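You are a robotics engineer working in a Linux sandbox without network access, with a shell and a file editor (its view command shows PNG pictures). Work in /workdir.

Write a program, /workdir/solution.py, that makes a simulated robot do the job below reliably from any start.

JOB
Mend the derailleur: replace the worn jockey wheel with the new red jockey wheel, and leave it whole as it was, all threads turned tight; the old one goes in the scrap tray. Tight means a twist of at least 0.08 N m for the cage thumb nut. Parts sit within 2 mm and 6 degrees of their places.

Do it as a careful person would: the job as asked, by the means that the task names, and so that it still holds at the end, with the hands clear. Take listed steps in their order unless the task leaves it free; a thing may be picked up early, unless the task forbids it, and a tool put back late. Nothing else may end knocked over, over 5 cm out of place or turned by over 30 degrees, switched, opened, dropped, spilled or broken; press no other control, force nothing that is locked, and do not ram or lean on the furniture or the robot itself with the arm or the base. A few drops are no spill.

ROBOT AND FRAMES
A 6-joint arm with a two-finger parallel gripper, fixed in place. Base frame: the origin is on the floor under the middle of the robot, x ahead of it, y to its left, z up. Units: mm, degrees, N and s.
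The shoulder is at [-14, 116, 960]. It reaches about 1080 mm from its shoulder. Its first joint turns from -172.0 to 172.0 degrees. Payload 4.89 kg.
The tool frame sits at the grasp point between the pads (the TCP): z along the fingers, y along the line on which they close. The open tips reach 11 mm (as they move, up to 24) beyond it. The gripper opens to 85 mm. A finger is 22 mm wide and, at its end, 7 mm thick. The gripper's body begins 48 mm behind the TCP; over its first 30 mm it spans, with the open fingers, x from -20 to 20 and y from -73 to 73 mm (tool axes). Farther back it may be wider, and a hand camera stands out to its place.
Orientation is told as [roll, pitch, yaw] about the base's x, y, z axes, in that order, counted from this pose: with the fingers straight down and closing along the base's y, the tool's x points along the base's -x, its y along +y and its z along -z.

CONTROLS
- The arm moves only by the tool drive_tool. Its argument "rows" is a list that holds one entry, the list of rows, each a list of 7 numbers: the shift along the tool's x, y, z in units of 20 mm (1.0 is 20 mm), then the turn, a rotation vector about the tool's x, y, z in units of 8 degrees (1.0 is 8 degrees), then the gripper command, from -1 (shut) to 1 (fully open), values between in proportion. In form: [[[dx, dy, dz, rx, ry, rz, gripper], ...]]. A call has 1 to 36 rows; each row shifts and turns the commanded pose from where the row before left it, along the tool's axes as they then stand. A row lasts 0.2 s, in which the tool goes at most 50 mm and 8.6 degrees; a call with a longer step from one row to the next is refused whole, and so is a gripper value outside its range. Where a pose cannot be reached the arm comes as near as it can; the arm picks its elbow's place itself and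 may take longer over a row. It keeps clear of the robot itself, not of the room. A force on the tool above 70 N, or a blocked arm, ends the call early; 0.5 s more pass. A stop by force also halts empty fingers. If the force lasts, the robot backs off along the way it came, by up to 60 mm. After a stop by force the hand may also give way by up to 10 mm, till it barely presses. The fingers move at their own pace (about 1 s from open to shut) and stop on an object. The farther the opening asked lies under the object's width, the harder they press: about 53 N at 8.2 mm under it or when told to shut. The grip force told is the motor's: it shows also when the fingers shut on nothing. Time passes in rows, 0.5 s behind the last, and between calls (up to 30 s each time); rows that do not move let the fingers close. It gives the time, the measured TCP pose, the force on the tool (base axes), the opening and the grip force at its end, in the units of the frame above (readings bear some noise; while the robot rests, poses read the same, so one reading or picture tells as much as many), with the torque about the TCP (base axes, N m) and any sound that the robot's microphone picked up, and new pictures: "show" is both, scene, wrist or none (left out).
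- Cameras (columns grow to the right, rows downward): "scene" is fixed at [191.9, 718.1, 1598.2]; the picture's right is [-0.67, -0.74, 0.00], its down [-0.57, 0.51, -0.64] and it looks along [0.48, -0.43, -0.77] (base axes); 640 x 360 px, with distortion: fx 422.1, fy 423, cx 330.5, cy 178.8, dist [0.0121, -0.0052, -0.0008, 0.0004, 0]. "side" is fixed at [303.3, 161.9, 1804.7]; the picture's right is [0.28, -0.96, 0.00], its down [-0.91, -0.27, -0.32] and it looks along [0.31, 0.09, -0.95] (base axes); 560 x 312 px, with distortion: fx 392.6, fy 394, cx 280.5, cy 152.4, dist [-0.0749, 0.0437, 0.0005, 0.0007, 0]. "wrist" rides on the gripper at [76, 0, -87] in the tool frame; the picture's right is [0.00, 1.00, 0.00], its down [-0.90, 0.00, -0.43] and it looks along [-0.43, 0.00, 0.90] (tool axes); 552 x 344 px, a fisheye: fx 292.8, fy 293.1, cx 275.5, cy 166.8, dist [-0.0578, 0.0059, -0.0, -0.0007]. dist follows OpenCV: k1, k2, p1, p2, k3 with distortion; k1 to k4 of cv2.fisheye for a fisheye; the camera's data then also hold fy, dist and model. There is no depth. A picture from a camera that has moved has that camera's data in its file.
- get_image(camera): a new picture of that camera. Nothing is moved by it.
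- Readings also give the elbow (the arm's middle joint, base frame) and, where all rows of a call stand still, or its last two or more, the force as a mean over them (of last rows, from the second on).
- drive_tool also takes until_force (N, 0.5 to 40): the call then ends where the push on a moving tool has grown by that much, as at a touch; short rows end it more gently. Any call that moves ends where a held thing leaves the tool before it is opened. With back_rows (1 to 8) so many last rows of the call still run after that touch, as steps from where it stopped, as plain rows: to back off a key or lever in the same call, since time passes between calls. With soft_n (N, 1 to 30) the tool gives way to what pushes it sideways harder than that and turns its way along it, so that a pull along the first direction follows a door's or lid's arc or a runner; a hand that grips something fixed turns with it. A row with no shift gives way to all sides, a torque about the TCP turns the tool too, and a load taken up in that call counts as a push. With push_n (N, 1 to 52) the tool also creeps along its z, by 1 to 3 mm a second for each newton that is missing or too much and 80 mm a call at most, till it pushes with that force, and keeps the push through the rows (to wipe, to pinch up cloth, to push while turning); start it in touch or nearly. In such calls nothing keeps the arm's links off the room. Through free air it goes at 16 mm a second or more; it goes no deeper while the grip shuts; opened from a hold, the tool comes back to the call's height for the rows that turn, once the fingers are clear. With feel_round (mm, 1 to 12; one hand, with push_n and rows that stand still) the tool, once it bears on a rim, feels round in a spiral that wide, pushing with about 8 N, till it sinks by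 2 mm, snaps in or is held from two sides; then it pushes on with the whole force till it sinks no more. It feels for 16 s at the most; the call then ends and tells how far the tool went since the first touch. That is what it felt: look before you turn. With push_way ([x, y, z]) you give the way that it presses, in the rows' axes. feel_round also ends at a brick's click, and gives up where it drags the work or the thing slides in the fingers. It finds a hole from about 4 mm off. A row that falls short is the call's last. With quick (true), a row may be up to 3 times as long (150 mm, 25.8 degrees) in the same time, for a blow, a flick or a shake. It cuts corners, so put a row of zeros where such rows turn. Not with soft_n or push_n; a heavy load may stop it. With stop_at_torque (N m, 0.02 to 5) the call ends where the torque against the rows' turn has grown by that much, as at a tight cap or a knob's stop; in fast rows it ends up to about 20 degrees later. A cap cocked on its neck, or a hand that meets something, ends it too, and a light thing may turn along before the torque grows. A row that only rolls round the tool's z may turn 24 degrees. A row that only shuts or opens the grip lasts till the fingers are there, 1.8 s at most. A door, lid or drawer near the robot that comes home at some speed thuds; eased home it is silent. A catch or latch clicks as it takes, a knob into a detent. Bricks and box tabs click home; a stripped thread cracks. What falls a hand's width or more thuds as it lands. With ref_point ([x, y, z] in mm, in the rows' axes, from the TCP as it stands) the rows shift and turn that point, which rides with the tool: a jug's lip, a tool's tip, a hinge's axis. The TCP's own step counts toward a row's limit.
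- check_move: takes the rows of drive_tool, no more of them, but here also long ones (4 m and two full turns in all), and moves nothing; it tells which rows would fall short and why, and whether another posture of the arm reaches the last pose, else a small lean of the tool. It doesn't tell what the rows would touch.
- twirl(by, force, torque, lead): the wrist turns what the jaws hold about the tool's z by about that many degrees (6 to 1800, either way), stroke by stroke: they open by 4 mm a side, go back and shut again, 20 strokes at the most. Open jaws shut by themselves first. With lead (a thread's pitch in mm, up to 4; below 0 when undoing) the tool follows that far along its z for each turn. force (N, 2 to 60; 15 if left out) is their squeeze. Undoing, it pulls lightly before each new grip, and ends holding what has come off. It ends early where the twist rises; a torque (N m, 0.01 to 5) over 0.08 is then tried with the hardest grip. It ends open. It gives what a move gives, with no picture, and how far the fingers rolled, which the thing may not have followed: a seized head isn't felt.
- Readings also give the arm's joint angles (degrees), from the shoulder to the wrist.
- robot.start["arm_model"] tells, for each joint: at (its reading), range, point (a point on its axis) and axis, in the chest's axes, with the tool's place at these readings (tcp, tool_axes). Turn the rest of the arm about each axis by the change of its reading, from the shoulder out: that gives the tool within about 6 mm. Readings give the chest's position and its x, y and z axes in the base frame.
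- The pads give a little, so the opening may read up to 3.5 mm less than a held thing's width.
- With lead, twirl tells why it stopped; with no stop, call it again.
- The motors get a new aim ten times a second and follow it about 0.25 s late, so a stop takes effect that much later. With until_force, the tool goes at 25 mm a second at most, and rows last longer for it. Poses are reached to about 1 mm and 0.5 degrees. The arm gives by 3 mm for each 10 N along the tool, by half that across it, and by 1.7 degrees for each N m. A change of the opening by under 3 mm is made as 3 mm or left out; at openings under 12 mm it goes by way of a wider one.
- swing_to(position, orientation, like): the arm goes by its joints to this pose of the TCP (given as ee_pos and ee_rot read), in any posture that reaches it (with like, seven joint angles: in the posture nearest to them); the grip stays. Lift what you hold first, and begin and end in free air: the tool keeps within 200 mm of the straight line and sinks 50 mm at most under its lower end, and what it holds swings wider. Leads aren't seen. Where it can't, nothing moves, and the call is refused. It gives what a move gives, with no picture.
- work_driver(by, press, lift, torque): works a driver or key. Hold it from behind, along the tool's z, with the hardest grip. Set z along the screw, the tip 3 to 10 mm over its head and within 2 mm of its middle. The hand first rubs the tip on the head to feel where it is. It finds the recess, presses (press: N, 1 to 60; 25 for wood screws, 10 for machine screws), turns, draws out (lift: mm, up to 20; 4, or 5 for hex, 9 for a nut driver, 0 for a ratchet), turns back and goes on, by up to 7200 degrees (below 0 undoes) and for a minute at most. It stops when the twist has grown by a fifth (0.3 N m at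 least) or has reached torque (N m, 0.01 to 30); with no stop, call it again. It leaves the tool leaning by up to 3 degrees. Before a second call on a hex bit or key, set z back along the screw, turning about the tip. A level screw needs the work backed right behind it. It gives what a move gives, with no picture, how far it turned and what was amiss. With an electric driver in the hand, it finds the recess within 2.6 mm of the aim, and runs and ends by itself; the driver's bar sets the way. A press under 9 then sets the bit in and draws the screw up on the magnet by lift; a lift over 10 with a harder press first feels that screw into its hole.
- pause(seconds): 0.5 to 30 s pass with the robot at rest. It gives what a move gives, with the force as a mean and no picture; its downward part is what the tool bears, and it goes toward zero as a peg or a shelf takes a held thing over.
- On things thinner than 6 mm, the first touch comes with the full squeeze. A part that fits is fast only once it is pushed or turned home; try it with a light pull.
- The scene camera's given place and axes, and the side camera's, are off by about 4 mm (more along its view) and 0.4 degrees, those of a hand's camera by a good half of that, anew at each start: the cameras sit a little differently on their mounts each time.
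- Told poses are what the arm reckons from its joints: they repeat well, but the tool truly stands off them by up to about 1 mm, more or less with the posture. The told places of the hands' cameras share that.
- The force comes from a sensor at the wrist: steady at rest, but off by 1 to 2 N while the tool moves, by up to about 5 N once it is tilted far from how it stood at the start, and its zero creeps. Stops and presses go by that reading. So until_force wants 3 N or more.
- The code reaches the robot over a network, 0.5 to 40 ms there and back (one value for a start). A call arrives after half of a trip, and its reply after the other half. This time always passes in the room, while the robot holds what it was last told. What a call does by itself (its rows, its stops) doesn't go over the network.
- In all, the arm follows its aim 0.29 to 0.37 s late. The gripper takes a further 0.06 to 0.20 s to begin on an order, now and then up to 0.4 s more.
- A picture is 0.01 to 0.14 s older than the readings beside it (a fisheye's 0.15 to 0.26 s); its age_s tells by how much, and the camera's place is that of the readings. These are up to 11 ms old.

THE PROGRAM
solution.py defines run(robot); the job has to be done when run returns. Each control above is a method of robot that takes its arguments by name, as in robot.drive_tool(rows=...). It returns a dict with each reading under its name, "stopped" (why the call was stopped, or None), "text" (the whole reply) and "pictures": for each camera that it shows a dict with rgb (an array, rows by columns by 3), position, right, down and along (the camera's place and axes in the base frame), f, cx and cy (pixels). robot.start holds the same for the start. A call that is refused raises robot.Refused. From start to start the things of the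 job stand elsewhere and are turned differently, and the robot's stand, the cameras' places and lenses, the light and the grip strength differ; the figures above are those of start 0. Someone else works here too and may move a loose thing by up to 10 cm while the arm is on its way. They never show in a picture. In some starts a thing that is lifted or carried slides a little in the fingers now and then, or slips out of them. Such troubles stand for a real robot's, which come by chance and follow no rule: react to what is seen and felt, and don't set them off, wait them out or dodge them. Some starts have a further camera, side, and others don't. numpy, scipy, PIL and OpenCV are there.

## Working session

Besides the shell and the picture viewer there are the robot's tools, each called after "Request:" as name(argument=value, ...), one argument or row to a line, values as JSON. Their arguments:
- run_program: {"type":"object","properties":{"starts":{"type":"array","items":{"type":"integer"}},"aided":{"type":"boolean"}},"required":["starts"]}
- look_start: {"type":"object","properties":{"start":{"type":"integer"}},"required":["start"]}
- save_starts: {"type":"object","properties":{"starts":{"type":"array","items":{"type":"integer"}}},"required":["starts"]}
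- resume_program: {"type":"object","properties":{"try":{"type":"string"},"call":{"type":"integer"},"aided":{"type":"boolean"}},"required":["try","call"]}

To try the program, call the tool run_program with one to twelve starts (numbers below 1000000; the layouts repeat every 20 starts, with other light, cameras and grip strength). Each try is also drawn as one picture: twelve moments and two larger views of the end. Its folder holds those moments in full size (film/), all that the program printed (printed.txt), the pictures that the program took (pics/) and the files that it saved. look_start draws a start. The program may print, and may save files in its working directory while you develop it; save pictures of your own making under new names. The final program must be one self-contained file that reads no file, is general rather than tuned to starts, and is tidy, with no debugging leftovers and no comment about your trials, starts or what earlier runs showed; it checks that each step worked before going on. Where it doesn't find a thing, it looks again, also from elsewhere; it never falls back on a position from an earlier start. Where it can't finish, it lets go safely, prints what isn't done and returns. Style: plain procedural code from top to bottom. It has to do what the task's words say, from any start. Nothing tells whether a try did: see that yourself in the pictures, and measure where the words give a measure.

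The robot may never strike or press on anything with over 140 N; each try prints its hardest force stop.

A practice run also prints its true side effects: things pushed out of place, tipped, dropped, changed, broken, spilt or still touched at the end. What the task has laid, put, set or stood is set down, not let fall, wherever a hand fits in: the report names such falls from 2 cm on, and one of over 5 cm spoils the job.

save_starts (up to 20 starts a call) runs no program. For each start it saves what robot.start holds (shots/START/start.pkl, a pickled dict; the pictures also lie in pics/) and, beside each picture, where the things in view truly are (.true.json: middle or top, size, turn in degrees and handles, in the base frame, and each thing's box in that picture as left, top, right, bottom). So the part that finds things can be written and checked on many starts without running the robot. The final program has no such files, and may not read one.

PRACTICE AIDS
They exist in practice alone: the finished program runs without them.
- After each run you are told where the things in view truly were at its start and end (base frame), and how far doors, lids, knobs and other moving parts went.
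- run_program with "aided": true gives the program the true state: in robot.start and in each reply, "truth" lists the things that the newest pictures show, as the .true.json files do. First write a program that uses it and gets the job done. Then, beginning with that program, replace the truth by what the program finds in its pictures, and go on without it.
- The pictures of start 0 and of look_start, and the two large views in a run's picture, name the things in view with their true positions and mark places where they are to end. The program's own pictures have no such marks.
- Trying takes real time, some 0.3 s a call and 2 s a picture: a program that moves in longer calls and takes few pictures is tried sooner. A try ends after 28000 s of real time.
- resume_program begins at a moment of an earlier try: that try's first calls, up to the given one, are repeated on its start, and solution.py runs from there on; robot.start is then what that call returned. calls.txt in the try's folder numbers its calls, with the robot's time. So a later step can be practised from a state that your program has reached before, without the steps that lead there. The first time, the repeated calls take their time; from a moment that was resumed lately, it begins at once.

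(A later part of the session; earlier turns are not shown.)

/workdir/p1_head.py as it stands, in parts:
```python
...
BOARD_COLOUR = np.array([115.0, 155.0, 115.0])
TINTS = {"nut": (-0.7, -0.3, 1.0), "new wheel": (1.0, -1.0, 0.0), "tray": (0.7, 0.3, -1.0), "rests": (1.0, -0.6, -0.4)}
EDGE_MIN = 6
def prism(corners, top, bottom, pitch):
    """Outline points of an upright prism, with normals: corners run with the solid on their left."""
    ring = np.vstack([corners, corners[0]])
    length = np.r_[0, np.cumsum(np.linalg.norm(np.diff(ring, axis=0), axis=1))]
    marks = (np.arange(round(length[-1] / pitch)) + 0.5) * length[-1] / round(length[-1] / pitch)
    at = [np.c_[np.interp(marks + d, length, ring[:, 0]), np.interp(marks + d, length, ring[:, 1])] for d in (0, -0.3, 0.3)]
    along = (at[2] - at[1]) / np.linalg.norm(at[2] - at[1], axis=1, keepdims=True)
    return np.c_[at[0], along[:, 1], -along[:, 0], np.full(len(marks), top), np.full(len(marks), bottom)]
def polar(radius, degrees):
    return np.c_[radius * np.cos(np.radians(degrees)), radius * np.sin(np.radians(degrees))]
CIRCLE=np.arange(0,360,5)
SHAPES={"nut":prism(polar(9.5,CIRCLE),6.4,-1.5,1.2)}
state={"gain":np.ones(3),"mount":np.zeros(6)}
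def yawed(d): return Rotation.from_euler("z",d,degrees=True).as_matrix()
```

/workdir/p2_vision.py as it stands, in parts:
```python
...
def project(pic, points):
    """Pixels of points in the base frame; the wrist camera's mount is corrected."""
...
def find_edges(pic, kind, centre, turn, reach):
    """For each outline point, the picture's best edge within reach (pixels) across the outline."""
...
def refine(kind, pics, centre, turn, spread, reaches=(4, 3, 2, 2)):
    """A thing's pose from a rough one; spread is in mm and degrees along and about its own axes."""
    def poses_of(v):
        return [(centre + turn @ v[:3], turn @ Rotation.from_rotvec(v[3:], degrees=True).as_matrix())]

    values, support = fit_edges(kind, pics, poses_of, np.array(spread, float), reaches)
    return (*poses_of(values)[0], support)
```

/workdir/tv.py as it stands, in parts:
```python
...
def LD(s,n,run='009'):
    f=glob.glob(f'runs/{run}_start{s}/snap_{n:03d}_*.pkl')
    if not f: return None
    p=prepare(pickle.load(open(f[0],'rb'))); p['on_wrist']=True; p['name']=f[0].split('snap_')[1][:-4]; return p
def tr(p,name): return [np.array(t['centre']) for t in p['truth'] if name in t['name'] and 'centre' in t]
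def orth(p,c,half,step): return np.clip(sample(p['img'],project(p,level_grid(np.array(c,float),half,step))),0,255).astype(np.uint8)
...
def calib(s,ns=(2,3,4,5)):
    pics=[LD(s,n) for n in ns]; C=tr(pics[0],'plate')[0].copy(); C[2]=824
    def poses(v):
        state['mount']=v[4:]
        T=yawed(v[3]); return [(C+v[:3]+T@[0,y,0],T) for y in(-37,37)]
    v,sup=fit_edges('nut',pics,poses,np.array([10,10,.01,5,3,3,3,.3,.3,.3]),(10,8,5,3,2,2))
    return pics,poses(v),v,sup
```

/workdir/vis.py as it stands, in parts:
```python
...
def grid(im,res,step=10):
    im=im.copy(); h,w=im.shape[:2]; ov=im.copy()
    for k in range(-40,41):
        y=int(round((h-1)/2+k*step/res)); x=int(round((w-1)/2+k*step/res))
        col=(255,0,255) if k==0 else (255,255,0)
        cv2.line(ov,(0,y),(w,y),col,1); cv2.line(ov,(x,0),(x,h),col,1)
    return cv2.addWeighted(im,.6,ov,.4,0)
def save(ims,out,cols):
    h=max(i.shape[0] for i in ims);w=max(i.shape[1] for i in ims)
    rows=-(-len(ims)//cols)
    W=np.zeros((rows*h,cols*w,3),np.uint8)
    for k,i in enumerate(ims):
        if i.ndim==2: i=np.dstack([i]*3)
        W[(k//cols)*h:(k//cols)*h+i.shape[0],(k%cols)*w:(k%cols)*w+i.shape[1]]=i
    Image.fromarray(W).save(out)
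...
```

```bash
cd /workdir && cat base.py && cat aided1.py | sed -n 1,400p && cat tv.py && cat vis.py mont.py
```

```text
import numpy as np, cv2, pickle
from scipy.spatial.transform import Rotation as Rot
R0=np.diag([-1.,1.,-1.])
def rot_of(rpy): return Rot.from_euler('xyz',rpy,degrees=True).as_matrix()@R0
S={'last':None,'grip':1.0,'p':None,'R':None,'n':1}
def note(r,tag='',reset=False):
    S['last']=r
    p=np.array(r['ee_pos'],float)
    if reset or S['p'] is None or r.get('stopped'):
        S['p']=p;S['R']=rot_of(r['ee_rot']);S['n']=1
    extra=[l for l in r['text'].split('\n') if l.split(':')[0] not in ('clock','ee_pos','ee_rot','wrist_force','ft_torque','finger_gap','grasp_force','joint angles','elbow','chest position','chest axes','mean force',"joints allow a turn about the tool's z of")]
    print(tag,'t',r.get('clock'),'p',*r.get('ee_pos'),'r',*r.get('ee_rot'),'F',*r.get('mean force',r.get('wrist_force')),'T',*r.get('ft_torque'),'gap',r.get('finger_gap'),'gf',r.get('grasp_force'),' | '.join(e[:230] for e in extra))
    return r
def rows_to(p0,Ra,p1,Rb,grip,step=40,turn=8):
    rv=Rot.from_matrix(Ra.T@Rb).as_rotvec(degrees=True)
    n=int(max(1,np.ceil(np.linalg.norm(p1-p0)/step),np.ceil(np.linalg.norm(rv)/turn)))
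    rows=[];R=Ra.copy()
    for i in range(n):
        rows.append([*(R.T@(p1-p0)/n/20),*(rv/n/8),grip]); R=R@Rot.from_rotvec(rv/n,degrees=True).as_matrix()
    return [[float(x) for x in r] for r in rows]
def gcmd(mm): return float(np.clip(mm/42.5-1,-1,1))
def move(robot,p,rpy=None,grip=None,step=40,turn=8,tag='move',hold=0,**kw):
    if grip is not None: S['grip']=gcmd(grip)
    if np.isscalar(rpy): rpy=[0,0,rpy]
    Rb=S['R'] if rpy is None else rot_of(rpy)
    p=np.array(p,float)
    rows=rows_to(S['p'],S['R'],p,Rb,S['grip'],step,turn)+[[0,0,0,0,0,0,S['grip']]]*hold
    S['p']=p;S['R']=Rb
    for i in range(0,len(rows),36):
        r=note(robot.drive_tool(rows=[rows[i:i+36]],**kw),tag,reset='push_n' in kw or 'soft_n' in kw)
        if r['stopped']: break
    if not kw and not r['stopped'] and np.linalg.norm(r['wrist_force'])<2:
        S['n']+=1; S['p']=S['p']+(np.array(r['ee_pos'])-S['p'])/min(S['n'],6)
    return r
def rel(robot,d,**kw): return move(robot,S['p']+np.array(d,float),**kw)
def snap(robot,name,cam='wrist'):
    r=robot.get_image(camera=cam)
    p=dict(r['pictures'][cam]); p['ee_pos']=S['last']['ee_pos']; p['ee_rot']=S['last']['ee_rot']; p['gap']=S['last']['finger_gap']; p['truth']=r.get('truth')
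    pickle.dump(p,open(f'snap_{name}.pkl','wb'))
    return p
def grip(robot,mm):
    S['grip']=gcmd(mm)
    return note(robot.drive_tool(rows=[[[0,0,0,0,0,0,S['grip']]]]),'grip')
def truth(robot,names=('nut',)):
    r=robot.get_image(camera='wrist')
    for t in r.get('truth',[]):
        if any(n in t['name'] for n in names): print('   TRUTH',t['name'],t.get('centre'),t.get('yaw'),t.get('tilt'))
def twirl(robot,**kw):
    r=note(robot.twirl(**kw),'twirl',reset=True); return r
import numpy as np, cv2, pickle
from scipy.spatial.transform import Rotation as Rot
R0=np.diag([-1.,1.,-1.])
def rot_of(rpy): return Rot.from_euler('xyz',rpy,degrees=True).as_matrix()@R0
S={'last':None,'grip':1.0,'p':None,'R':None,'n':1}
def note(r,tag='',reset=False):
    S['last']=r
    p=np.array(r['ee_pos'],float)
    if reset or S['p'] is None or r.get('stopped'):
        S['p']=p;S['R']=rot_of(r['ee_rot']);S['n']=1
    extra=[l for l in r['text'].split('\n') if l.split(':')[0] not in ('clock','ee_pos','ee_rot','wrist_force','ft_torque','finger_gap','grasp_force','joint angles','elbow','chest position','chest axes','mean force',"joints allow a turn about the tool's z of")]
    print(tag,'t',r.get('clock'),'p',*r.get('ee_pos'),'r',*r.get('ee_rot'),'F',*r.get('mean force',r.get('wrist_force')),'T',*r.get('ft_torque'),'gap',r.get('finger_gap'),'gf',r.get('grasp_force'),' | '.join(e[:230] for e in extra))
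    return r
def rows_to(p0,Ra,p1,Rb,grip,step=40,turn=8):
    rv=Rot.from_matrix(Ra.T@Rb).as_rotvec(degrees=True)
    n=int(max(1,np.ceil(np.linalg.norm(p1-p0)/step),np.ceil(np.linalg.norm(rv)/turn)))
    rows=[];R=Ra.copy()
    for i in range(n):
        rows.append([*(R.T@(p1-p0)/n/20),*(rv/n/8),grip]); R=R@Rot.from_rotvec(rv/n,degrees=True).as_matrix()
    return [[float(x) for x in r] for r in rows]
def gcmd(mm): return float(np.clip(mm/42.5-1,-1,1))
def move(robot,p,rpy=None,grip=None,step=40,turn=8,tag='move',hold=0,**kw):
    if grip is not None: S['grip']=gcmd(grip)
    if np.isscalar(rpy): rpy=[0,0,rpy]
    Rb=S['R'] if rpy is None else rot_of(rpy)
    p=np.array(p,float)
    rows=rows_to(S['p'],S['R'],p,Rb,S['grip'],step,turn)+[[0,0,0,0,0,0,S['grip']]]*hold
    S['p']=p;S['R']=Rb
    for i in range(0,len(rows),36):
        r=note(robot.drive_tool(rows=[rows[i:i+36]],**kw),tag,reset='push_n' in kw or 'soft_n' in kw)
        if r['stopped']: break
    if not kw and not r['stopped'] and np.linalg.norm(r['wrist_force'])<2:
        S['n']+=1; S['p']=S['p']+(np.array(r['ee_pos'])-S['p'])/min(S['n'],6)
    return r
def rel(robot,d,**kw): return move(robot,S['p']+np.array(d,float),**kw)
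def snap(robot,name,cam='wrist'):
    r=robot.get_image(camera=cam)
    p=dict(r['pictures'][cam]); p['ee_pos']=S['last']['ee_pos']; p['ee_rot']=S['last']['ee_rot']; p['gap']=S['last']['finger_gap']; p['truth']=r.get('truth')
    pickle.dump(p,open(f'snap_{name}.pkl','wb'))
    return p
def grip(robot,mm):
    S['grip']=gcmd(mm)
    return note(robot.drive_tool(rows=[[[0,0,0,0,0,0,S['grip']]]]),'grip')
def truth(robot,names=('nut',)):
    r=robot.get_image(camera='wrist')
    for t in r.get('truth',[]):
        if any(n in t['name'] for n in names): print('   TRUTH',t['name'],t.get('centre'),t.get('yaw'),t.get('tilt'))
def twirl(robot,**kw):
    r=note(robot.twirl(**kw),'twirl',reset=True); return r
T={}
CNT=[0]
def look(robot,name):
    CNT[0]+=1
    p=snap(robot,f'{CNT[0]:03d}_{name}')
    out=[]
    for t in p['truth'] or []:
        if 'centre' in t and ('wheel' in t['name'] or 'plate' in t['name'] or 'nut' in t['name'] or 'tray' in t['name']):
            T.setdefault(t['name'],t); T[t['name']]=t
            out.append(f"{t['name'].split()[0] if 'cage' not in t['name'] else t['name'].split()[-1]} {t['centre']} {t['yaw']} {t['tilt']}")
    print('  LOOK',CNT[0],name,'; '.join(out))
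    return p['truth']
class Lost(Exception): pass
def carry(robot,*a,**k):
    r=move(robot,*a,**k)
    if (r['stopped'] and 'force on the tool changed' not in r['stopped']) or r['grasp_force']<5:
        print('LOST',r['text']); robot.pause(seconds=2); look(robot,'lost'); rel(robot,[0,0,60],grip=85); look(robot,'lost2'); raise Lost
    return r
def feel(robot,n=6,w=3):
    return note(robot.drive_tool(rows=[[[0,0,0,0,0,0,S['grip']]]*3],push_n=n,feel_round=w),'feel',reset=True)
def near(robot,name,p,tag):
    ts=[t for t in look(robot,tag) if t['name']==name]
    return np.array(min(ts,key=lambda t:np.linalg.norm(np.array(t['centre'])-p))['centre'])
def unyaw(robot):
    move(robot,S['p'],S['last']['ee_rot'][2]/2);move(robot,S['p'],0)
def job(robot):
    note(robot.start)
    C=np.array([t for t in robot.start['truth'] if t['name']=='cage plate'][0]['centre']); C[2]=0
    def P(x,y,z): return C+[x,y,z]
    move(robot,P(-40,0,1060),0,hold=1); look(robot,'survey')
    move(robot,P(0,0,950),0,hold=1); look(robot,'mid')
    move(robot,P(0,0,885),-90,hold=1); look(robot,'cal')
    move(robot,P(20,0,870),0,hold=1); look(robot,'cal')
    move(robot,P(0,0,885),90,hold=1); look(robot,'cal')
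    move(robot,P(0,0,860),90,grip=0,hold=3); look(robot,'shut')
    move(robot,P(0,0,835),90,step=1,until_force=3)
    move(robot,P(0,0,880),90,grip=30)
    for y in (-37,37):
        move(robot,P(0,y,880),0,grip=30)
        move(robot,P(0,y,844.5),0,step=15)
        for i in range(6):
            r=twirl(robot,by=-1800,force=30,lead=-0.8)
            if r['finger_gap']<21: break
        look(robot,'nutoff')
        S['grip']=gcmd(13)
        carry(robot,S['p']+[0,0,12],step=3)
        unyaw(robot); look(robot,'nutheld')
        carry(robot,P(-105,y,S['p'][2]),0)
        carry(robot,P(-105,y,790),0,hold=1); look(robot,'nutheld')
        carry(robot,P(-105,y,772),0,step=1,until_force=3)
        grip(robot,30)
        move(robot,P(-105,y,880),0)
    move(robot,P(0,0,880),90,grip=30,hold=1); look(robot,'plateon')
    move(robot,P(0,0,845),90,step=15)
    move(robot,P(0,0,837),90,step=2,until_force=4)
    grip(robot,10); look(robot,'plateheld')
    carry(robot,P(0,0,862),90,step=3); look(robot,'plateheld')
    carry(robot,P(-98,200,862),90)
    carry(robot,P(-98,200,797),90,hold=1); look(robot,'plateheld')
    carry(robot,P(-98,200,780),90,step=1,until_force=3)
    grip(robot,30)
    move(robot,P(-98,200,880),90)
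    move(robot,P(0,-37,875),0,grip=58,hold=1); look(robot,'wornon')
    move(robot,P(0,-37,840),0,step=15)
    move(robot,P(0,-37,827.5),0,step=2,until_force=4)
    grip(robot,40); look(robot,'wornheld')
    carry(robot,P(0,-37,860),0,step=3); look(robot,'wornheld')
    carry(robot,P(-20,-225,860),0,hold=1); t=near(robot,'scrap tray',P(5,-225,766),'tray')
    carry(robot,[t[0],t[1],860],0)
    carry(robot,[t[0],t[1],790],0)
    carry(robot,[t[0],t[1],765],0,step=1,until_force=3)
    grip(robot,54)
    move(robot,[t[0],t[1],880],0,hold=1); look(robot,'intray')
    move(robot,P(-5,200,880),0,grip=58,hold=1); t=near(robot,'red jockey wheel',P(-5,200,766),'red')
    move(robot,[t[0]+15,t[1],820],0,hold=1); t=near(robot,'red jockey wheel',t,'red')
    move(robot,[t[0],t[1],t[2]+32],0)
    move(robot,[t[0],t[1],t[2]+17.5],0,step=2,until_force=4)
    grip(robot,40); look(robot,'redheld')
    carry(robot,[t[0],t[1],862],0)
    carry(robot,P(0,-37,862),0,hold=1); t=near(robot,'red jockey wheel',t,'redheld')
    d=P(0,-37,0)-t; d[2]=-9
    carry(robot,S['p']+d,0,step=4)
    carry(robot,[*S['p'][:2],824],0,step=1,until_force=4)
    for i in range(2):
        if S['p'][2]>830: feel(robot,6,3 if S['p'][2]>845 else 1.5)
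    grip(robot,56)
    move(robot,P(0,-37,875),0,step=15,hold=1); look(robot,'redon')
    move(robot,P(-98,200,880),90,grip=30)
    move(robot,P(-98,225,830),90,hold=1); t=near(robot,'cage plate',P(-98,200,766),'plate')
    yaw=T['cage plate']['yaw']+180
    move(robot,[t[0],t[1],t[2]+32],yaw)
    move(robot,[t[0],t[1],t[2]+22],yaw,step=2,until_force=3)
    grip(robot,10); look(robot,'plateheld')
    carry(robot,[t[0],t[1],862],90)
    carry(robot,P(0,0,862),90,hold=1); t=near(robot,'cage plate',t,'plateheld')
    d=P(0,0,0)-t; d[2]=-8
    carry(robot,S['p']+d,90,step=4)
    carry(robot,[*S['p'][:2],832],90,step=1,until_force=4)
    for i in range(2):
        if S['p'][2]>838.5: feel(robot,6,3 if S['p'][2]>845 else 1.5)
    grip(robot,30)
    move(robot,P(0,0,880),90,step=15,hold=1); look(robot,'plateon')
    for y in (-37,37):
        move(robot,P(-105,y,880),0,grip=30)
        move(robot,P(-85,y,815),0,hold=1); t=near(robot,'cage thumb nut',P(-105,y,759),'nut')
        move(robot,[t[0],t[1],790],0)
        move(robot,[t[0],t[1],780],0,step=2,until_force=4)
        grip(robot,13); look(robot,'nutheld')
        carry(robot,[t[0],t[1],865],0)
        carry(robot,P(0,y,865),0,hold=1); t=near(robot,'cage thumb nut',P(0,y,845),'nutheld')
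        d=P(0,y,0)-t; d[2]=-6
        carry(robot,S['p']+d,0,step=4)
        carry(robot,[*S['p'][:2],843],0,step=1,until_force=4)
        if S['p'][2]>853: feel(robot,5,3)
        for i in range(5):
            r=twirl(robot,by=1800,force=20,lead=0.8,torque=0.15)
            if 'stopped' in r['text']: break
        S['grip']=gcmd(30)
        rel(robot,[0,0,40],step=10); unyaw(robot); look(robot,'nuton')
def run(robot):
    try: job(robot)
    except Lost: pass
import glob,pickle,sys
exec(open('p1_head.py').read()); exec(open('p2_vision.py').read())
import vis
def LD(s,n,run='009'):
    f=glob.glob(f'runs/{run}_start{s}/snap_{n:03d}_*.pkl')
    if not f: return None
    p=prepare(pickle.load(open(f[0],'rb'))); p['on_wrist']=True; p['name']=f[0].split('snap_')[1][:-4]; return p
def tr(p,name): return [np.array(t['centre']) for t in p['truth'] if name in t['name'] and 'centre' in t]
def orth(p,c,half,step): return np.clip(sample(p['img'],project(p,level_grid(np.array(c,float),half,step))),0,255).astype(np.uint8)
def draw(p,kind,c,T,half=32,sc=5,img=None):
    uv0=project(p,np.array(c,float)); o=np.round(uv0).astype(int)-half
    M=np.float32([[sc,0,-o[0]*sc],[0,sc,-o[1]*sc]])
    im=np.clip(cv2.warpAffine(p['img'] if img is None else img,M,(2*half*sc,2*half*sc),flags=cv2.INTER_CUBIC),0,255).astype(np.uint8)
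    pts,_=outline_seen(kind,c,T,p)
    for u in (project(p,c+pts@T.T)-o)*sc: cv2.circle(im,tuple(np.round(u).astype(int)),1,(255,0,255),-1)
    return im
def calib(s,ns=(2,3,4,5)):
    pics=[LD(s,n) for n in ns]; C=tr(pics[0],'plate')[0].copy(); C[2]=824
    def poses(v):
        state['mount']=v[4:]
        T=yawed(v[3]); return [(C+v[:3]+T@[0,y,0],T) for y in(-37,37)]
    v,sup=fit_edges('nut',pics,poses,np.array([10,10,.01,5,3,3,3,.3,.3,.3]),(10,8,5,3,2,2))
    return pics,poses(v),v,sup
import numpy as np, cv2, pickle
from PIL import Image
def project(p,P):
    P=np.asarray(P,float); d=P-np.asarray(p['position'])
    x,y,z=d@np.asarray(p['right']),d@np.asarray(p['down']),d@np.asarray(p['along'])
    k=p.get('dist'); fy=p.get('fy',p['f'])
    if p.get('model')=='fisheye':
        r=np.hypot(x,y)+1e-9; t=np.arctan2(r,z); t2=t*t
        s=t*(1+t2*(k[0]+t2*(k[1]+t2*(k[2]+t2*k[3]))))/r; a,b=x*s,y*s
    else:
        a,b=x/z,y/z
        if k is not None:
            r2=a*a+b*b; s=1+r2*(k[0]+r2*(k[1]+r2*k[4]))
            a,b=a*s+2*k[2]*a*b+k[3]*(r2+2*a*a), b*s+k[2]*(r2+2*b*b)+2*k[3]*a*b
    return np.stack([p['cx']+p['f']*a,p['cy']+fy*b],-1)
def ortho(p,c,half,res,ux=(1,0,0),uy=(0,1,0)):
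    if np.isscalar(half): half=(half,half)
    a=np.arange(-half[0],half[0]+1e-6,res); b=np.arange(-half[1],half[1]+1e-6,res)
    A,B=np.meshgrid(a,b,indexing='ij')
    P=np.asarray(c,float)+A[...,None]*np.array(ux)+B[...,None]*np.array(uy)
    uv=project(p,P).astype(np.float32)
    return cv2.remap(p['rgb'],uv[...,0],uv[...,1],cv2.INTER_CUBIC)
def grid(im,res,step=10):
    im=im.copy(); h,w=im.shape[:2]; ov=im.copy()
    for k in range(-40,41):
        y=int(round((h-1)/2+k*step/res)); x=int(round((w-1)/2+k*step/res))
        col=(255,0,255) if k==0 else (255,255,0)
        cv2.line(ov,(0,y),(w,y),col,1); cv2.line(ov,(x,0),(x,h),col,1)
    return cv2.addWeighted(im,.6,ov,.4,0)
def save(ims,out,cols):
    h=max(i.shape[0] for i in ims);w=max(i.shape[1] for i in ims)
    rows=-(-len(ims)//cols)
    W=np.zeros((rows*h,cols*w,3),np.uint8)
    for k,i in enumerate(ims):
        if i.ndim==2: i=np.dstack([i]*3)
        W[(k//cols)*h:(k//cols)*h+i.shape[0],(k%cols)*w:(k%cols)*w+i.shape[1]]=i
    Image.fromarray(W).save(out)
def L(run,n): return pickle.load(open(f'runs/{run}/snap_{n}.pkl','rb'))
import sys,pickle,numpy as np,cv2
from PIL import Image
def load(f):
    if f.endswith('.pkl'): return pickle.load(open(f,'rb'))['rgb']
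    return np.array(Image.open(f).convert('RGB'))
out,cols,sc=sys.argv[1],int(sys.argv[2]),float(sys.argv[3])
ims=[load(f) for f in sys.argv[4:]]
ims=[cv2.resize(i,None,fx=sc,fy=sc,interpolation=cv2.INTER_CUBIC) for i in ims]
h=max(i.shape[0] for i in ims);w=max(i.shape[1] for i in ims)
rows=-(-len(ims)//cols)
W=np.zeros((rows*h,cols*w,3),np.uint8)
for k,i in enumerate(ims): W[(k//cols)*h:(k//cols)*h+i.shape[0],(k%cols)*w:(k%cols)*w+i.shape[1]]=i
Image.fromarray(W).save(out)
```

```bash
cd /workdir && nproc && ls runs runs/009_start1 | head -90 && python3 mont.py v/m.png 3 0.8 runs/009_start1/snap_001_*.pkl runs/009_start1/snap_002_*.pkl runs/009_start1/snap_004_*.pkl runs/009_start1/snap_013_*.pkl runs/009_start1/snap_017_*.pkl runs/009_start1/snap_020_*.pkl runs/009_start1/snap_023_*.pkl runs/009_start1/snap_025_*.pkl runs/009_start1/snap_027_*.pkl runs/009_start1/snap_029_*.pkl runs/009_start1/snap_031_*.pkl runs/009_start1/snap_033_*.pkl
```

```text
2
runs:
002_start0
003_start0
004_start0
005_start0
006_start0
007_start0
008_start0
009_start1
009_start10
009_start15
009_start2
009_start3
009_start4
009_start5
009_start6

runs/009_start1:
calls.txt
film
film.png
pics
printed.txt
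snap_001_survey.pkl
snap_002_mid.pkl
snap_003_cal.pkl
snap_004_cal.pkl
snap_005_cal.pkl
snap_006_shut.pkl
snap_007_nutoff.pkl
snap_008_nutheld.pkl
snap_009_nutheld.pkl
snap_010_nutoff.pkl
snap_011_nutheld.pkl
snap_012_nutheld.pkl
snap_013_plateon.pkl
snap_014_plateheld.pkl
snap_015_plateheld.pkl
snap_016_plateheld.pkl
snap_017_wornon.pkl
snap_018_wornheld.pkl
snap_019_wornheld.pkl
snap_020_tray.pkl
snap_021_intray.pkl
snap_022_red.pkl
snap_023_red.pkl
snap_024_redheld.pkl
snap_025_redheld.pkl
snap_026_redon.pkl
snap_027_plate.pkl
snap_028_plateheld.pkl
snap_029_plateheld.pkl
snap_030_plateon.pkl
snap_031_nut.pkl
snap_032_nutheld.pkl
snap_033_nutheld.pkl
snap_034_nuton.pkl
snap_035_nut.pkl
snap_036_nutheld.pkl
snap_037_nutheld.pkl
snap_038_nuton.pkl
solution.py
```

View /workdir/v/m.png

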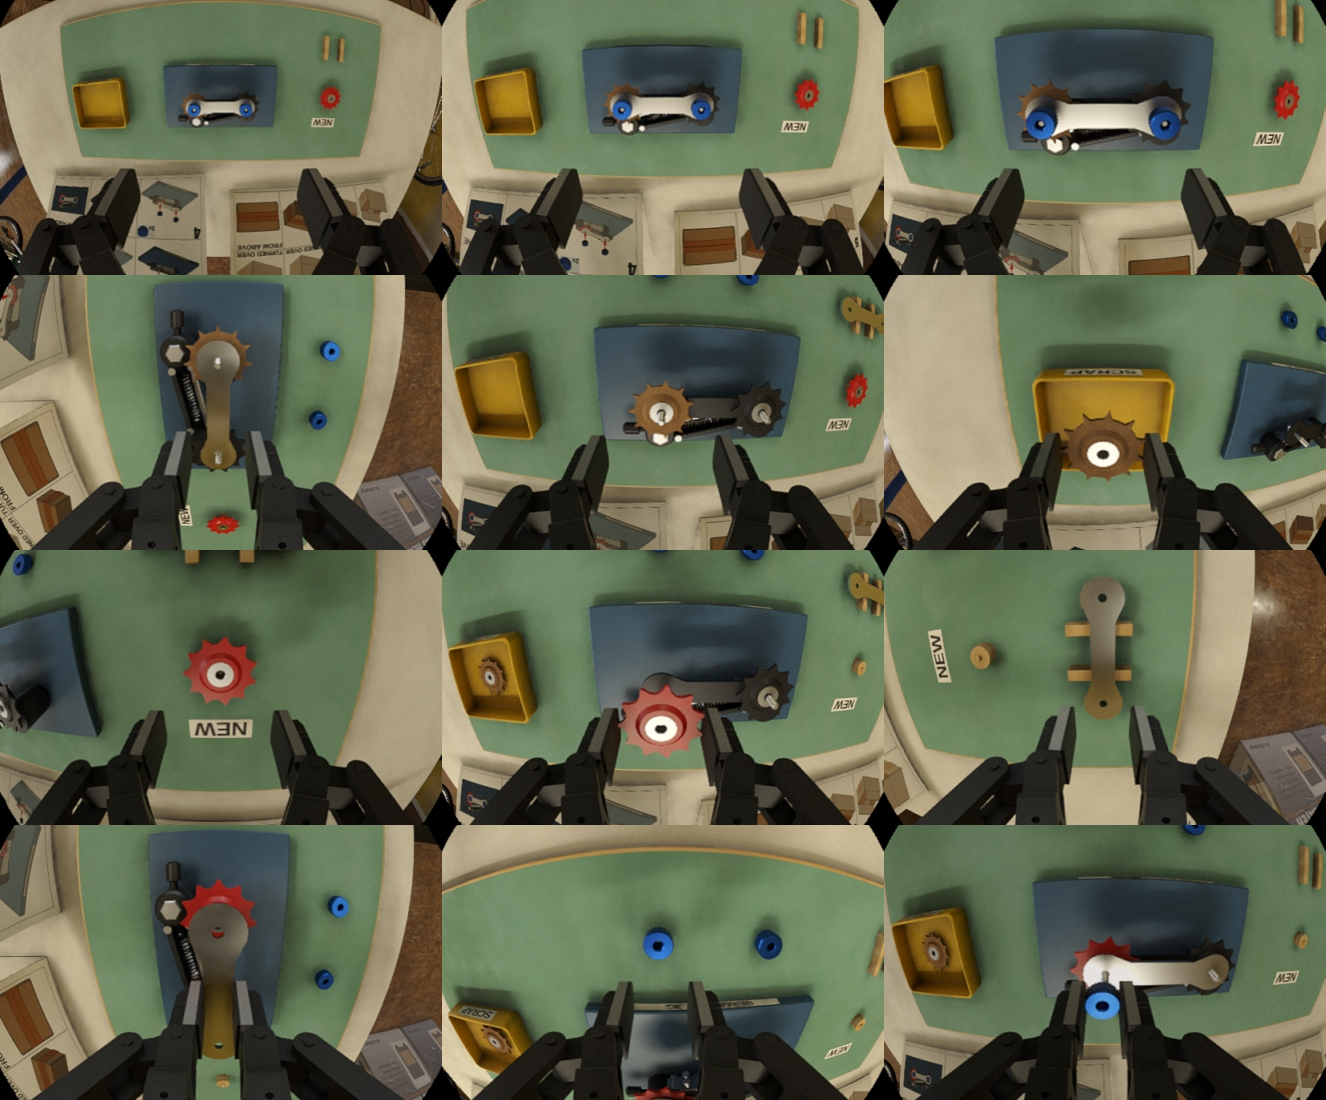

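```bash
cd /workdir && cat > t1.py <<'E'
exec(open('tv.py').read())
ims=[]
for s in (3,4):
    pics,poses,v,sup=calib(s); state['mount']=v[4:]
    for n,name,dz in ((23,'red j',1.5),(25,'red j',1.5),(17,'worn',1.5),(19,'worn',1.5)):
        p=LD(s,n); c=tr(p,name)[0]+[0,0,dz]
        ims.append(vis.grid(orth(p,c,30,0.17),0.17,5))
vis.save(ims,'v/a.png',4)
ims=[]
for s in (3,4):
    pics,poses,v,sup=calib(s); state['mount']=v[4:]
    for n,name,dz in ((27,'plate',1.5),(13,'plate',1.5),(22,'rests',0)):
        p=LD(s,n); t=tr(p,name)
        c=t[0]+[0,0,dz] if t else tr(p,'plate')[0]
        ims.append(vis.grid(orth(p,c,56,0.25),0.25,10))
vis.save(ims,'v/b.png',3)
print([ (t['name'],t.get('size'),t.get('centre')) for t in LD(3,1)['truth']])
E
python3 t1.py
```

```text
[('black jockey wheel', [46.0, 46.0, 8.0], [680.0, 337.0, 810.0]), ('red jockey wheel', [46.0, 46.0, 8.0], [675.0, 500.0, 768.0]), ('cage plate', [100.0, 26.0, 3.0], [680.0, 300.0, 815.0]), ('cage thumb nut', [19.0, 19.0, 14.0], [680.0, 337.0, 824.0]), ('cage thumb nut', [19.0, 19.0, 14.0], [680.0, 263.0, 824.0]), ('worn jockey wheel', [46.0, 46.0, 8.0], [680.0, 263.0, 810.0]), ('scrap', [104.0, 84.0], None), ('derailleur in its jig', [190.0, 110.0, 76.0], [680.0, 300.0, 790.0]), ('derailleur board', [640.0, 300.0, 28.0], [665.0, 300.0, 754.0]), ('scrap tray', [110.0, 90.0, 28.0], [685.0, 75.0, 766.0])]
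```

View /workdir/v/a.png

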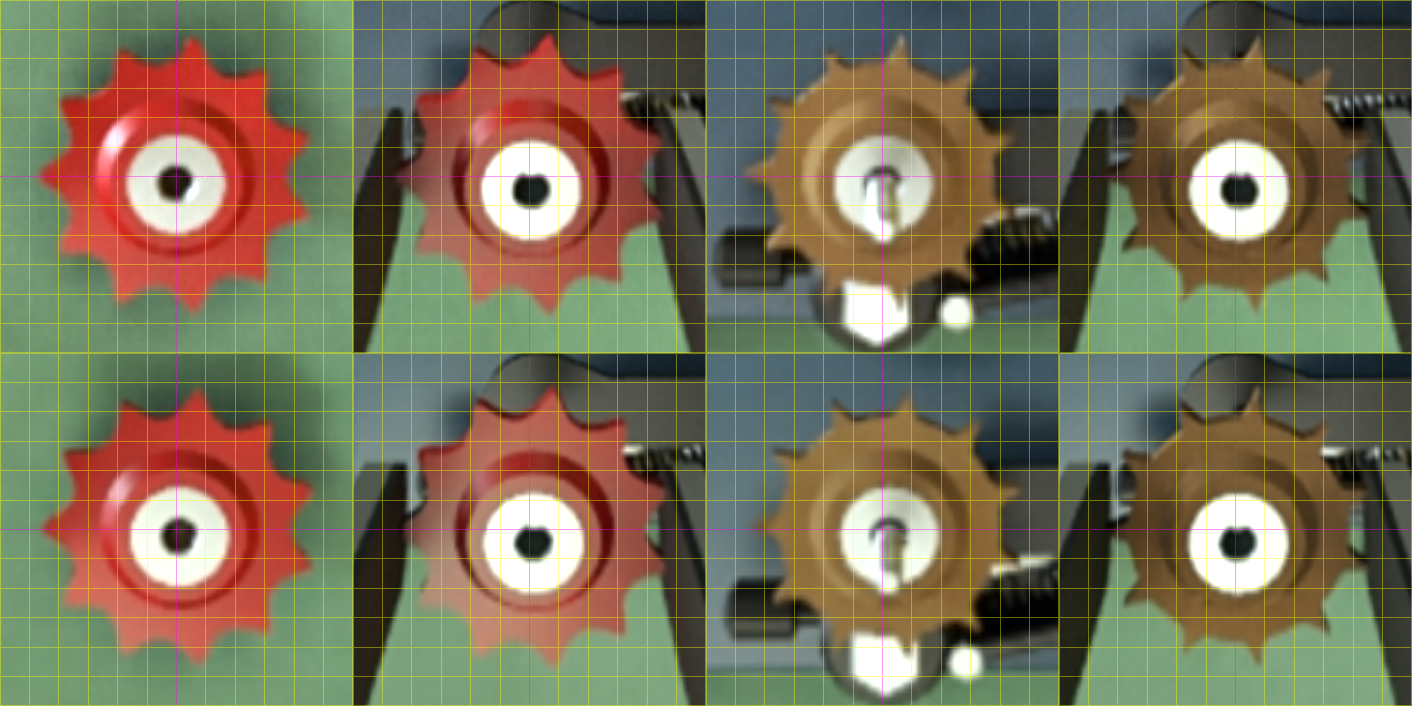

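View /workdir/v/b.png

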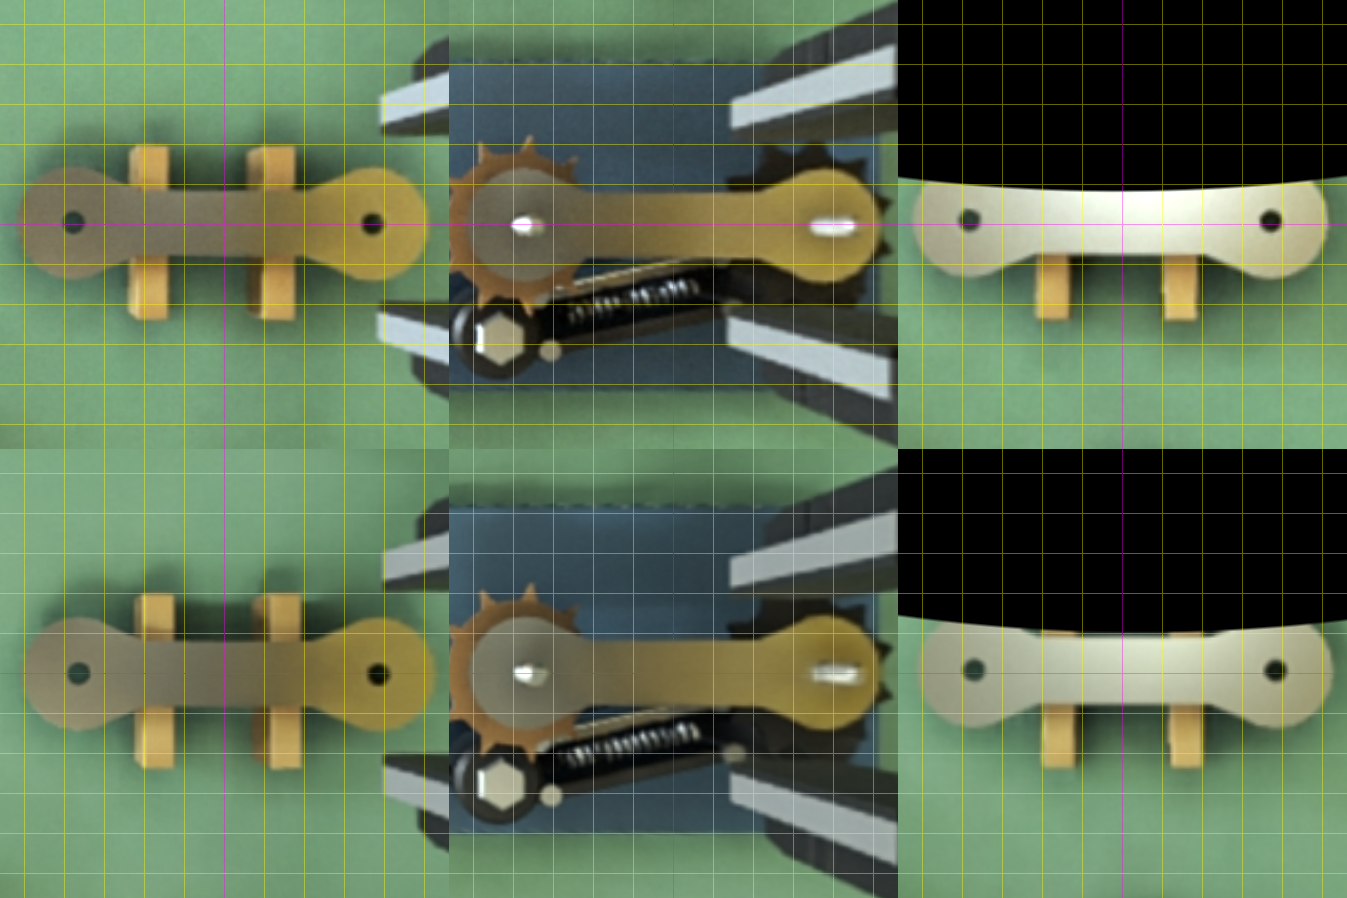

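```bash
cd /workdir && cat >> p1_head.py <<'E'
def disc(radius, top, bottom, centre=(0, 0)):
    return prism(polar(radius, CIRCLE) + centre, top, bottom, 1.2)
def hole(radius, height, centre=(0, 0)):
    return prism(polar(radius, -CIRCLE) + centre, height, height, 0.8)
def wheel(angles, radii):
    degrees = np.arange(0, 360, 0.5)
    teeth = prism(polar(np.interp(degrees, angles, radii, period=360 / 11), degrees), 1.1, -1.1, 1.5)
    return np.vstack([teeth, hole(8.3, 4)])
def plate(r=14,w=8,a=21,ang=62,hr=2.7):
    end = np.vstack([(a, -w), polar(r, np.arange(-180+ang, 181-ang, 4)) + (37, 0), (a, w)])
    return np.vstack([prism(np.vstack([end, -end]), 1.5, -1.5, 2), hole(hr, 1.5, (37, 0)), hole(hr, 1.5, (-37, 0))])
SHAPES['plate']=plate()
SHAPES['new wheel']=wheel([-16.4,-8,0,8],[18.8,19.7,23.2,19.7])
SHAPES['worn wheel']=wheel([-16.4,-6,0,5],[18.5,19,23,19])
SHAPES['nut']=np.vstack([disc(9.5,6.6,-1.5),disc(9.3,7,7),hole(3,7)])
E
cat > t2.py <<'E'
exec(open('tv.py').read())
import matplotlib; matplotlib.use('Agg'); import matplotlib.pyplot as plt
def backproj(p,pts,px,c,T):
    # move model points in their plane onto the found pixels
    q=pts.copy()
    for _ in range(3):
        u=project(p,c+q@T.T); J=np.stack([project(p,c+(q+d)@T.T)-u for d in ([1,0,0],[0,1,0])],-1)
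        q[:,:2]+=np.linalg.solve(J,(px-u)[...,None])[...,0]
    return q
out={}
for s in (1,3,4,6,15):
    pics,poses,v,sup=calib(s); state['mount']=v[4:]; print(s,v.round(2),round(sup,2))
    for kind,name,nss in (('new wheel','red j',[(22,23),(24,),(25,)]),('worn wheel','worn',[(17,),(19,),(20,)]),('plate','plate',[(27,),(13,),(16,),(28,)]),('nut','nut',[(31,),(32,),(33,)])):
        for ns in nss:
            ps=[LD(s,n) for n in ns]; cs=tr(ps[-1],name); c0=min(cs,key=lambda c:np.linalg.norm(c[:2]-ps[-1]['ee_pos'][:2]))
            c,T,sup=refine(kind,ps,c0,yawed(-90),[2,2,1,1,1,5],(5,4,3,2,2))
            if s==3: print('  ',kind,ns,(c-c0).round(1),Rotation.from_matrix(T).as_euler('xyz',degrees=True).round(1),round(sup,2))
            pts,px,_=find_edges(ps[-1],kind,c,T,3)
            out.setdefault(kind,[]).append(backproj(ps[-1],pts,px,c,T))
f,a=plt.subplots(2,2,figsize=(14,9))
for k,ax in zip(('new wheel','worn wheel'),a[0]):
    q=np.vstack(out[k]); r=np.hypot(q[:,0],q[:,1]); t=(np.degrees(np.arctan2(q[:,1],q[:,0]))+180/11)%(360/11)-180/11
    ax.plot(t[r>12],r[r>12],'.',ms=2); ax.grid(); print(k,'ring',np.median(r[r<12]))
    S=SHAPES[k]; r=np.hypot(S[:,0],S[:,1]); t=(np.degrees(np.arctan2(S[:,1],S[:,0]))+180/11)%(360/11)-180/11; ax.plot(t[r>12],r[r>12],'r.')
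q=np.abs(np.vstack(out['plate'])); a[1,0].plot(q[:,0],q[:,1],'.',ms=2); a[1,0].axis('equal'); a[1,0].grid(); S=np.abs(SHAPES['plate']); a[1,0].plot(S[:,0],S[:,1],'r.')
q=np.vstack(out['nut']); a[1,1].scatter(q[:,0],q[:,1],c=q[:,2],s=3); a[1,1].axis('equal'); a[1,1].grid()
plt.tight_layout(); plt.savefig('v/a.png',dpi=80)
E
time python3 t2.py
```

```text
Traceback (most recent call last):
  File "/workdir/t2.py", line 2, in <module>
    import matplotlib; matplotlib.use('Agg'); import matplotlib.pyplot as plt
    ^^^^^^^^^^^^^^^^^
ModuleNotFoundError: No module named 'matplotlib'

real	0m0.638s
user	0m0.642s
sys	0m0.081s
```

View /workdir/v/a.png

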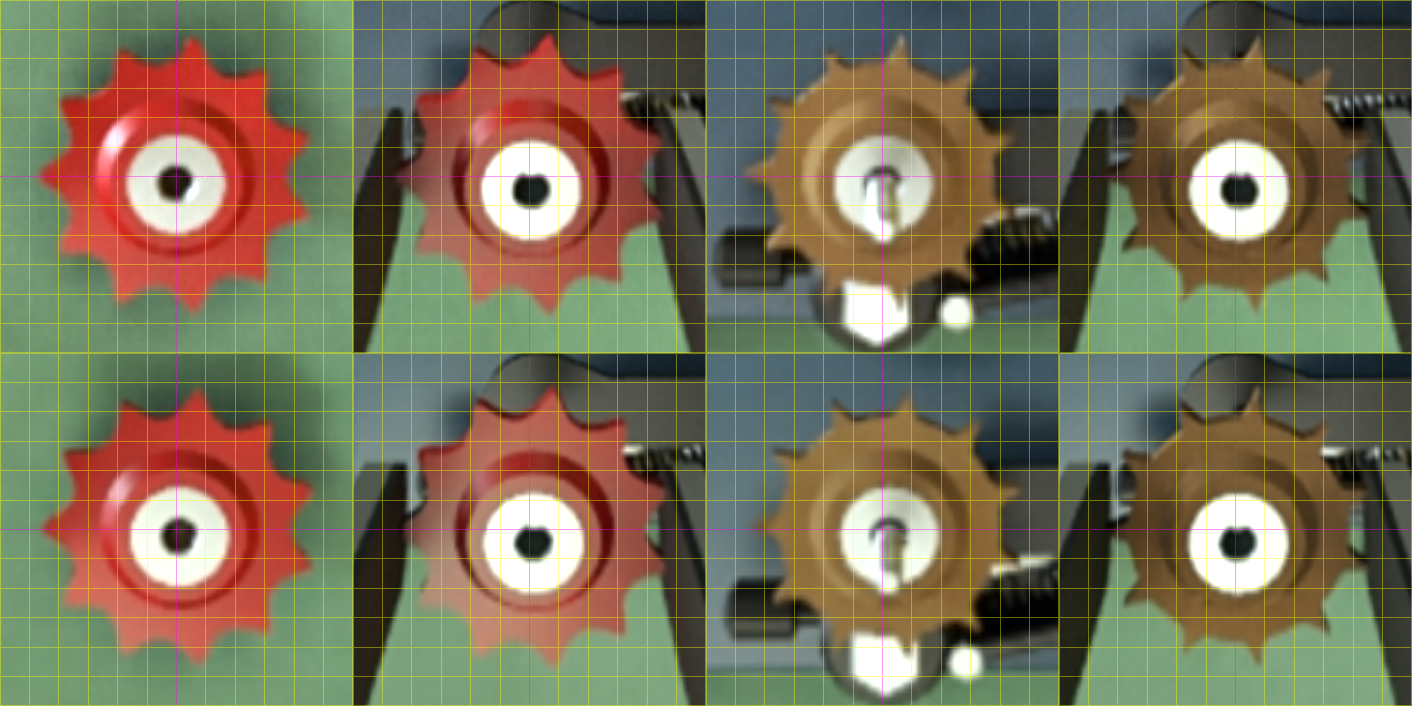

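```bash
cd /workdir && cat >> vis.py <<'E'
def scatter(sets,xr,yr,sc,gs=1):
    W=int((xr[1]-xr[0])*sc[0]);H=int((yr[1]-yr[0])*sc[1]); im=np.full((H,W,3),255,np.uint8)
    f=lambda x,y:(int((x-xr[0])*sc[0]),int((yr[1]-y)*sc[1]))
    gs=(gs,gs) if np.isscalar(gs) else gs
    for x in np.arange(np.ceil(xr[0]/gs[0])*gs[0],xr[1],gs[0]): cv2.line(im,f(x,yr[0]),f(x,yr[1]),(220,220,220)); cv2.putText(im,'%g'%x,(f(x,0)[0],H-3),0,.35,(0,0,0))
    for y in np.arange(np.ceil(yr[0]/gs[1])*gs[1],yr[1],gs[1]): cv2.line(im,f(xr[0],y),f(xr[1],y),(220,220,220)); cv2.putText(im,'%g'%y,(0,f(0,y)[1]),0,.35,(0,0,0))
    for xs,ys,c in sets:
        for x,y in zip(xs,ys): cv2.circle(im,f(x,y),1,c,-1)
    return im
E
python3 - <<'E'
s=open('/workdir/t2.py').read()
s=s.replace("import matplotlib; matplotlib.use('Agg'); import matplotlib.pyplot as plt\n","")
s=s[:s.index('f,a=plt')]+'''
ims=[]
def pol(q):
    r=np.hypot(q[:,0],q[:,1]); t=(np.degrees(np.arctan2(q[:,1],q[:,0]))+180/11)%(360/11)-180/11; return t,r
for k in ('new wheel','worn wheel'):
    t,r=pol(np.vstack(out[k])); print(k,'ring',np.median(r[r<12]))
    ims.append(vis.scatter([(t,r,(0,0,255)),(*pol(SHAPES[k]),(255,0,0))],(-17,17),(17,25),(18,40),(2,1)))
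q=np.abs(np.vstack(out['plate'])); S=np.abs(SHAPES['plate'])
ims.append(vis.scatter([(q[:,0],q[:,1],(0,0,255)),(S[:,0],S[:,1],(255,0,0))],(15,53),(0,16),(16,20),2))
q=np.vstack(out['nut']); r=np.hypot(q[:,0],q[:,1]); t=np.degrees(np.arctan2(q[:,1],q[:,0]))
ims.append(vis.scatter([(t[q[:,2]==z],r[q[:,2]==z],c) for z,c in ((7,(0,0,255)),(6.6,(0,160,0)),(-1.5,(255,0,0)))],(-180,180),(2,11),(1.7,35),(30,1)))
vis.save(ims,'v/a.png',2)
'''
open('/workdir/t2.py','w').write(s)
E
time python3 t2.py
```

```text
1 [-0.14 -0.05  0.    0.27 -0.36  0.1   5.7  -0.52  0.   -0.16] 0.81
3 [ 0.24 -0.52 -0.    0.03 -1.66  3.51  0.58  0.    0.07 -0.33] 0.87
   new wheel (22, 23) [ 0.5 -0.3  0.3] [  0.    0.2 -89.9] 1.0
   new wheel (24,) [0.7 0.1 0.7] [  0.3   0.3 -90. ] 0.99
   new wheel (25,) [0.5 0.3 0.2] [  0.    0.2 -89.8] 0.99
   worn wheel (17,) [0.2 0.1 0.7] [ -0.    0.3 -90. ] 0.91
   worn wheel (19,) [0.4 0.6 0.4] [ -0.1   0.3 -89.7] 0.92
   worn wheel (20,) [ 0.1 -0.2  0.3] [ -0.3   0.  -90. ] 0.9
   plate (27,) [-0.2 -0.4  0.8] [  0.1   0.2 -90.1] 0.98
   plate (13,) [ 0.3 -0.1  1. ] [  0.    0.3 -90. ] 0.84
   plate (16,) [-0.3  0.4 -1. ] [  0.    0.3 -90.2] 0.73
   plate (28,) [-0.   0.6  0.1] [ -0.1   0.5 -90. ] 0.83
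   nut (31,) [ 0.4  0.1 -0.6] [  0.1   0.4 -85.2] 0.93
   nut (32,) [ 1.  -0.1 -0.3] [ -0.5   0.1 -84.2] 0.93
   nut (33,) [ 1.2 -0.2 -0.8] [  0.1  -0.1 -82.1] 0.87
4 [-0.06  0.07  0.    0.31  1.16  1.34  1.92 -0.17  0.23 -0.28] 0.85
6 [-0.46  0.44  0.   -0.2  -3.14  3.36  5.43  0.26  0.09  0.19] 0.87
15 [-0.43  0.22  0.    0.08  1.04  0.61  5.86  0.04 -0.09 -0.17] 0.84
new wheel ring 8.18361977571023
worn wheel ring 8.23368839891837
real	0m8.319s
user	0m10.528s
sys	0m0.165s
```

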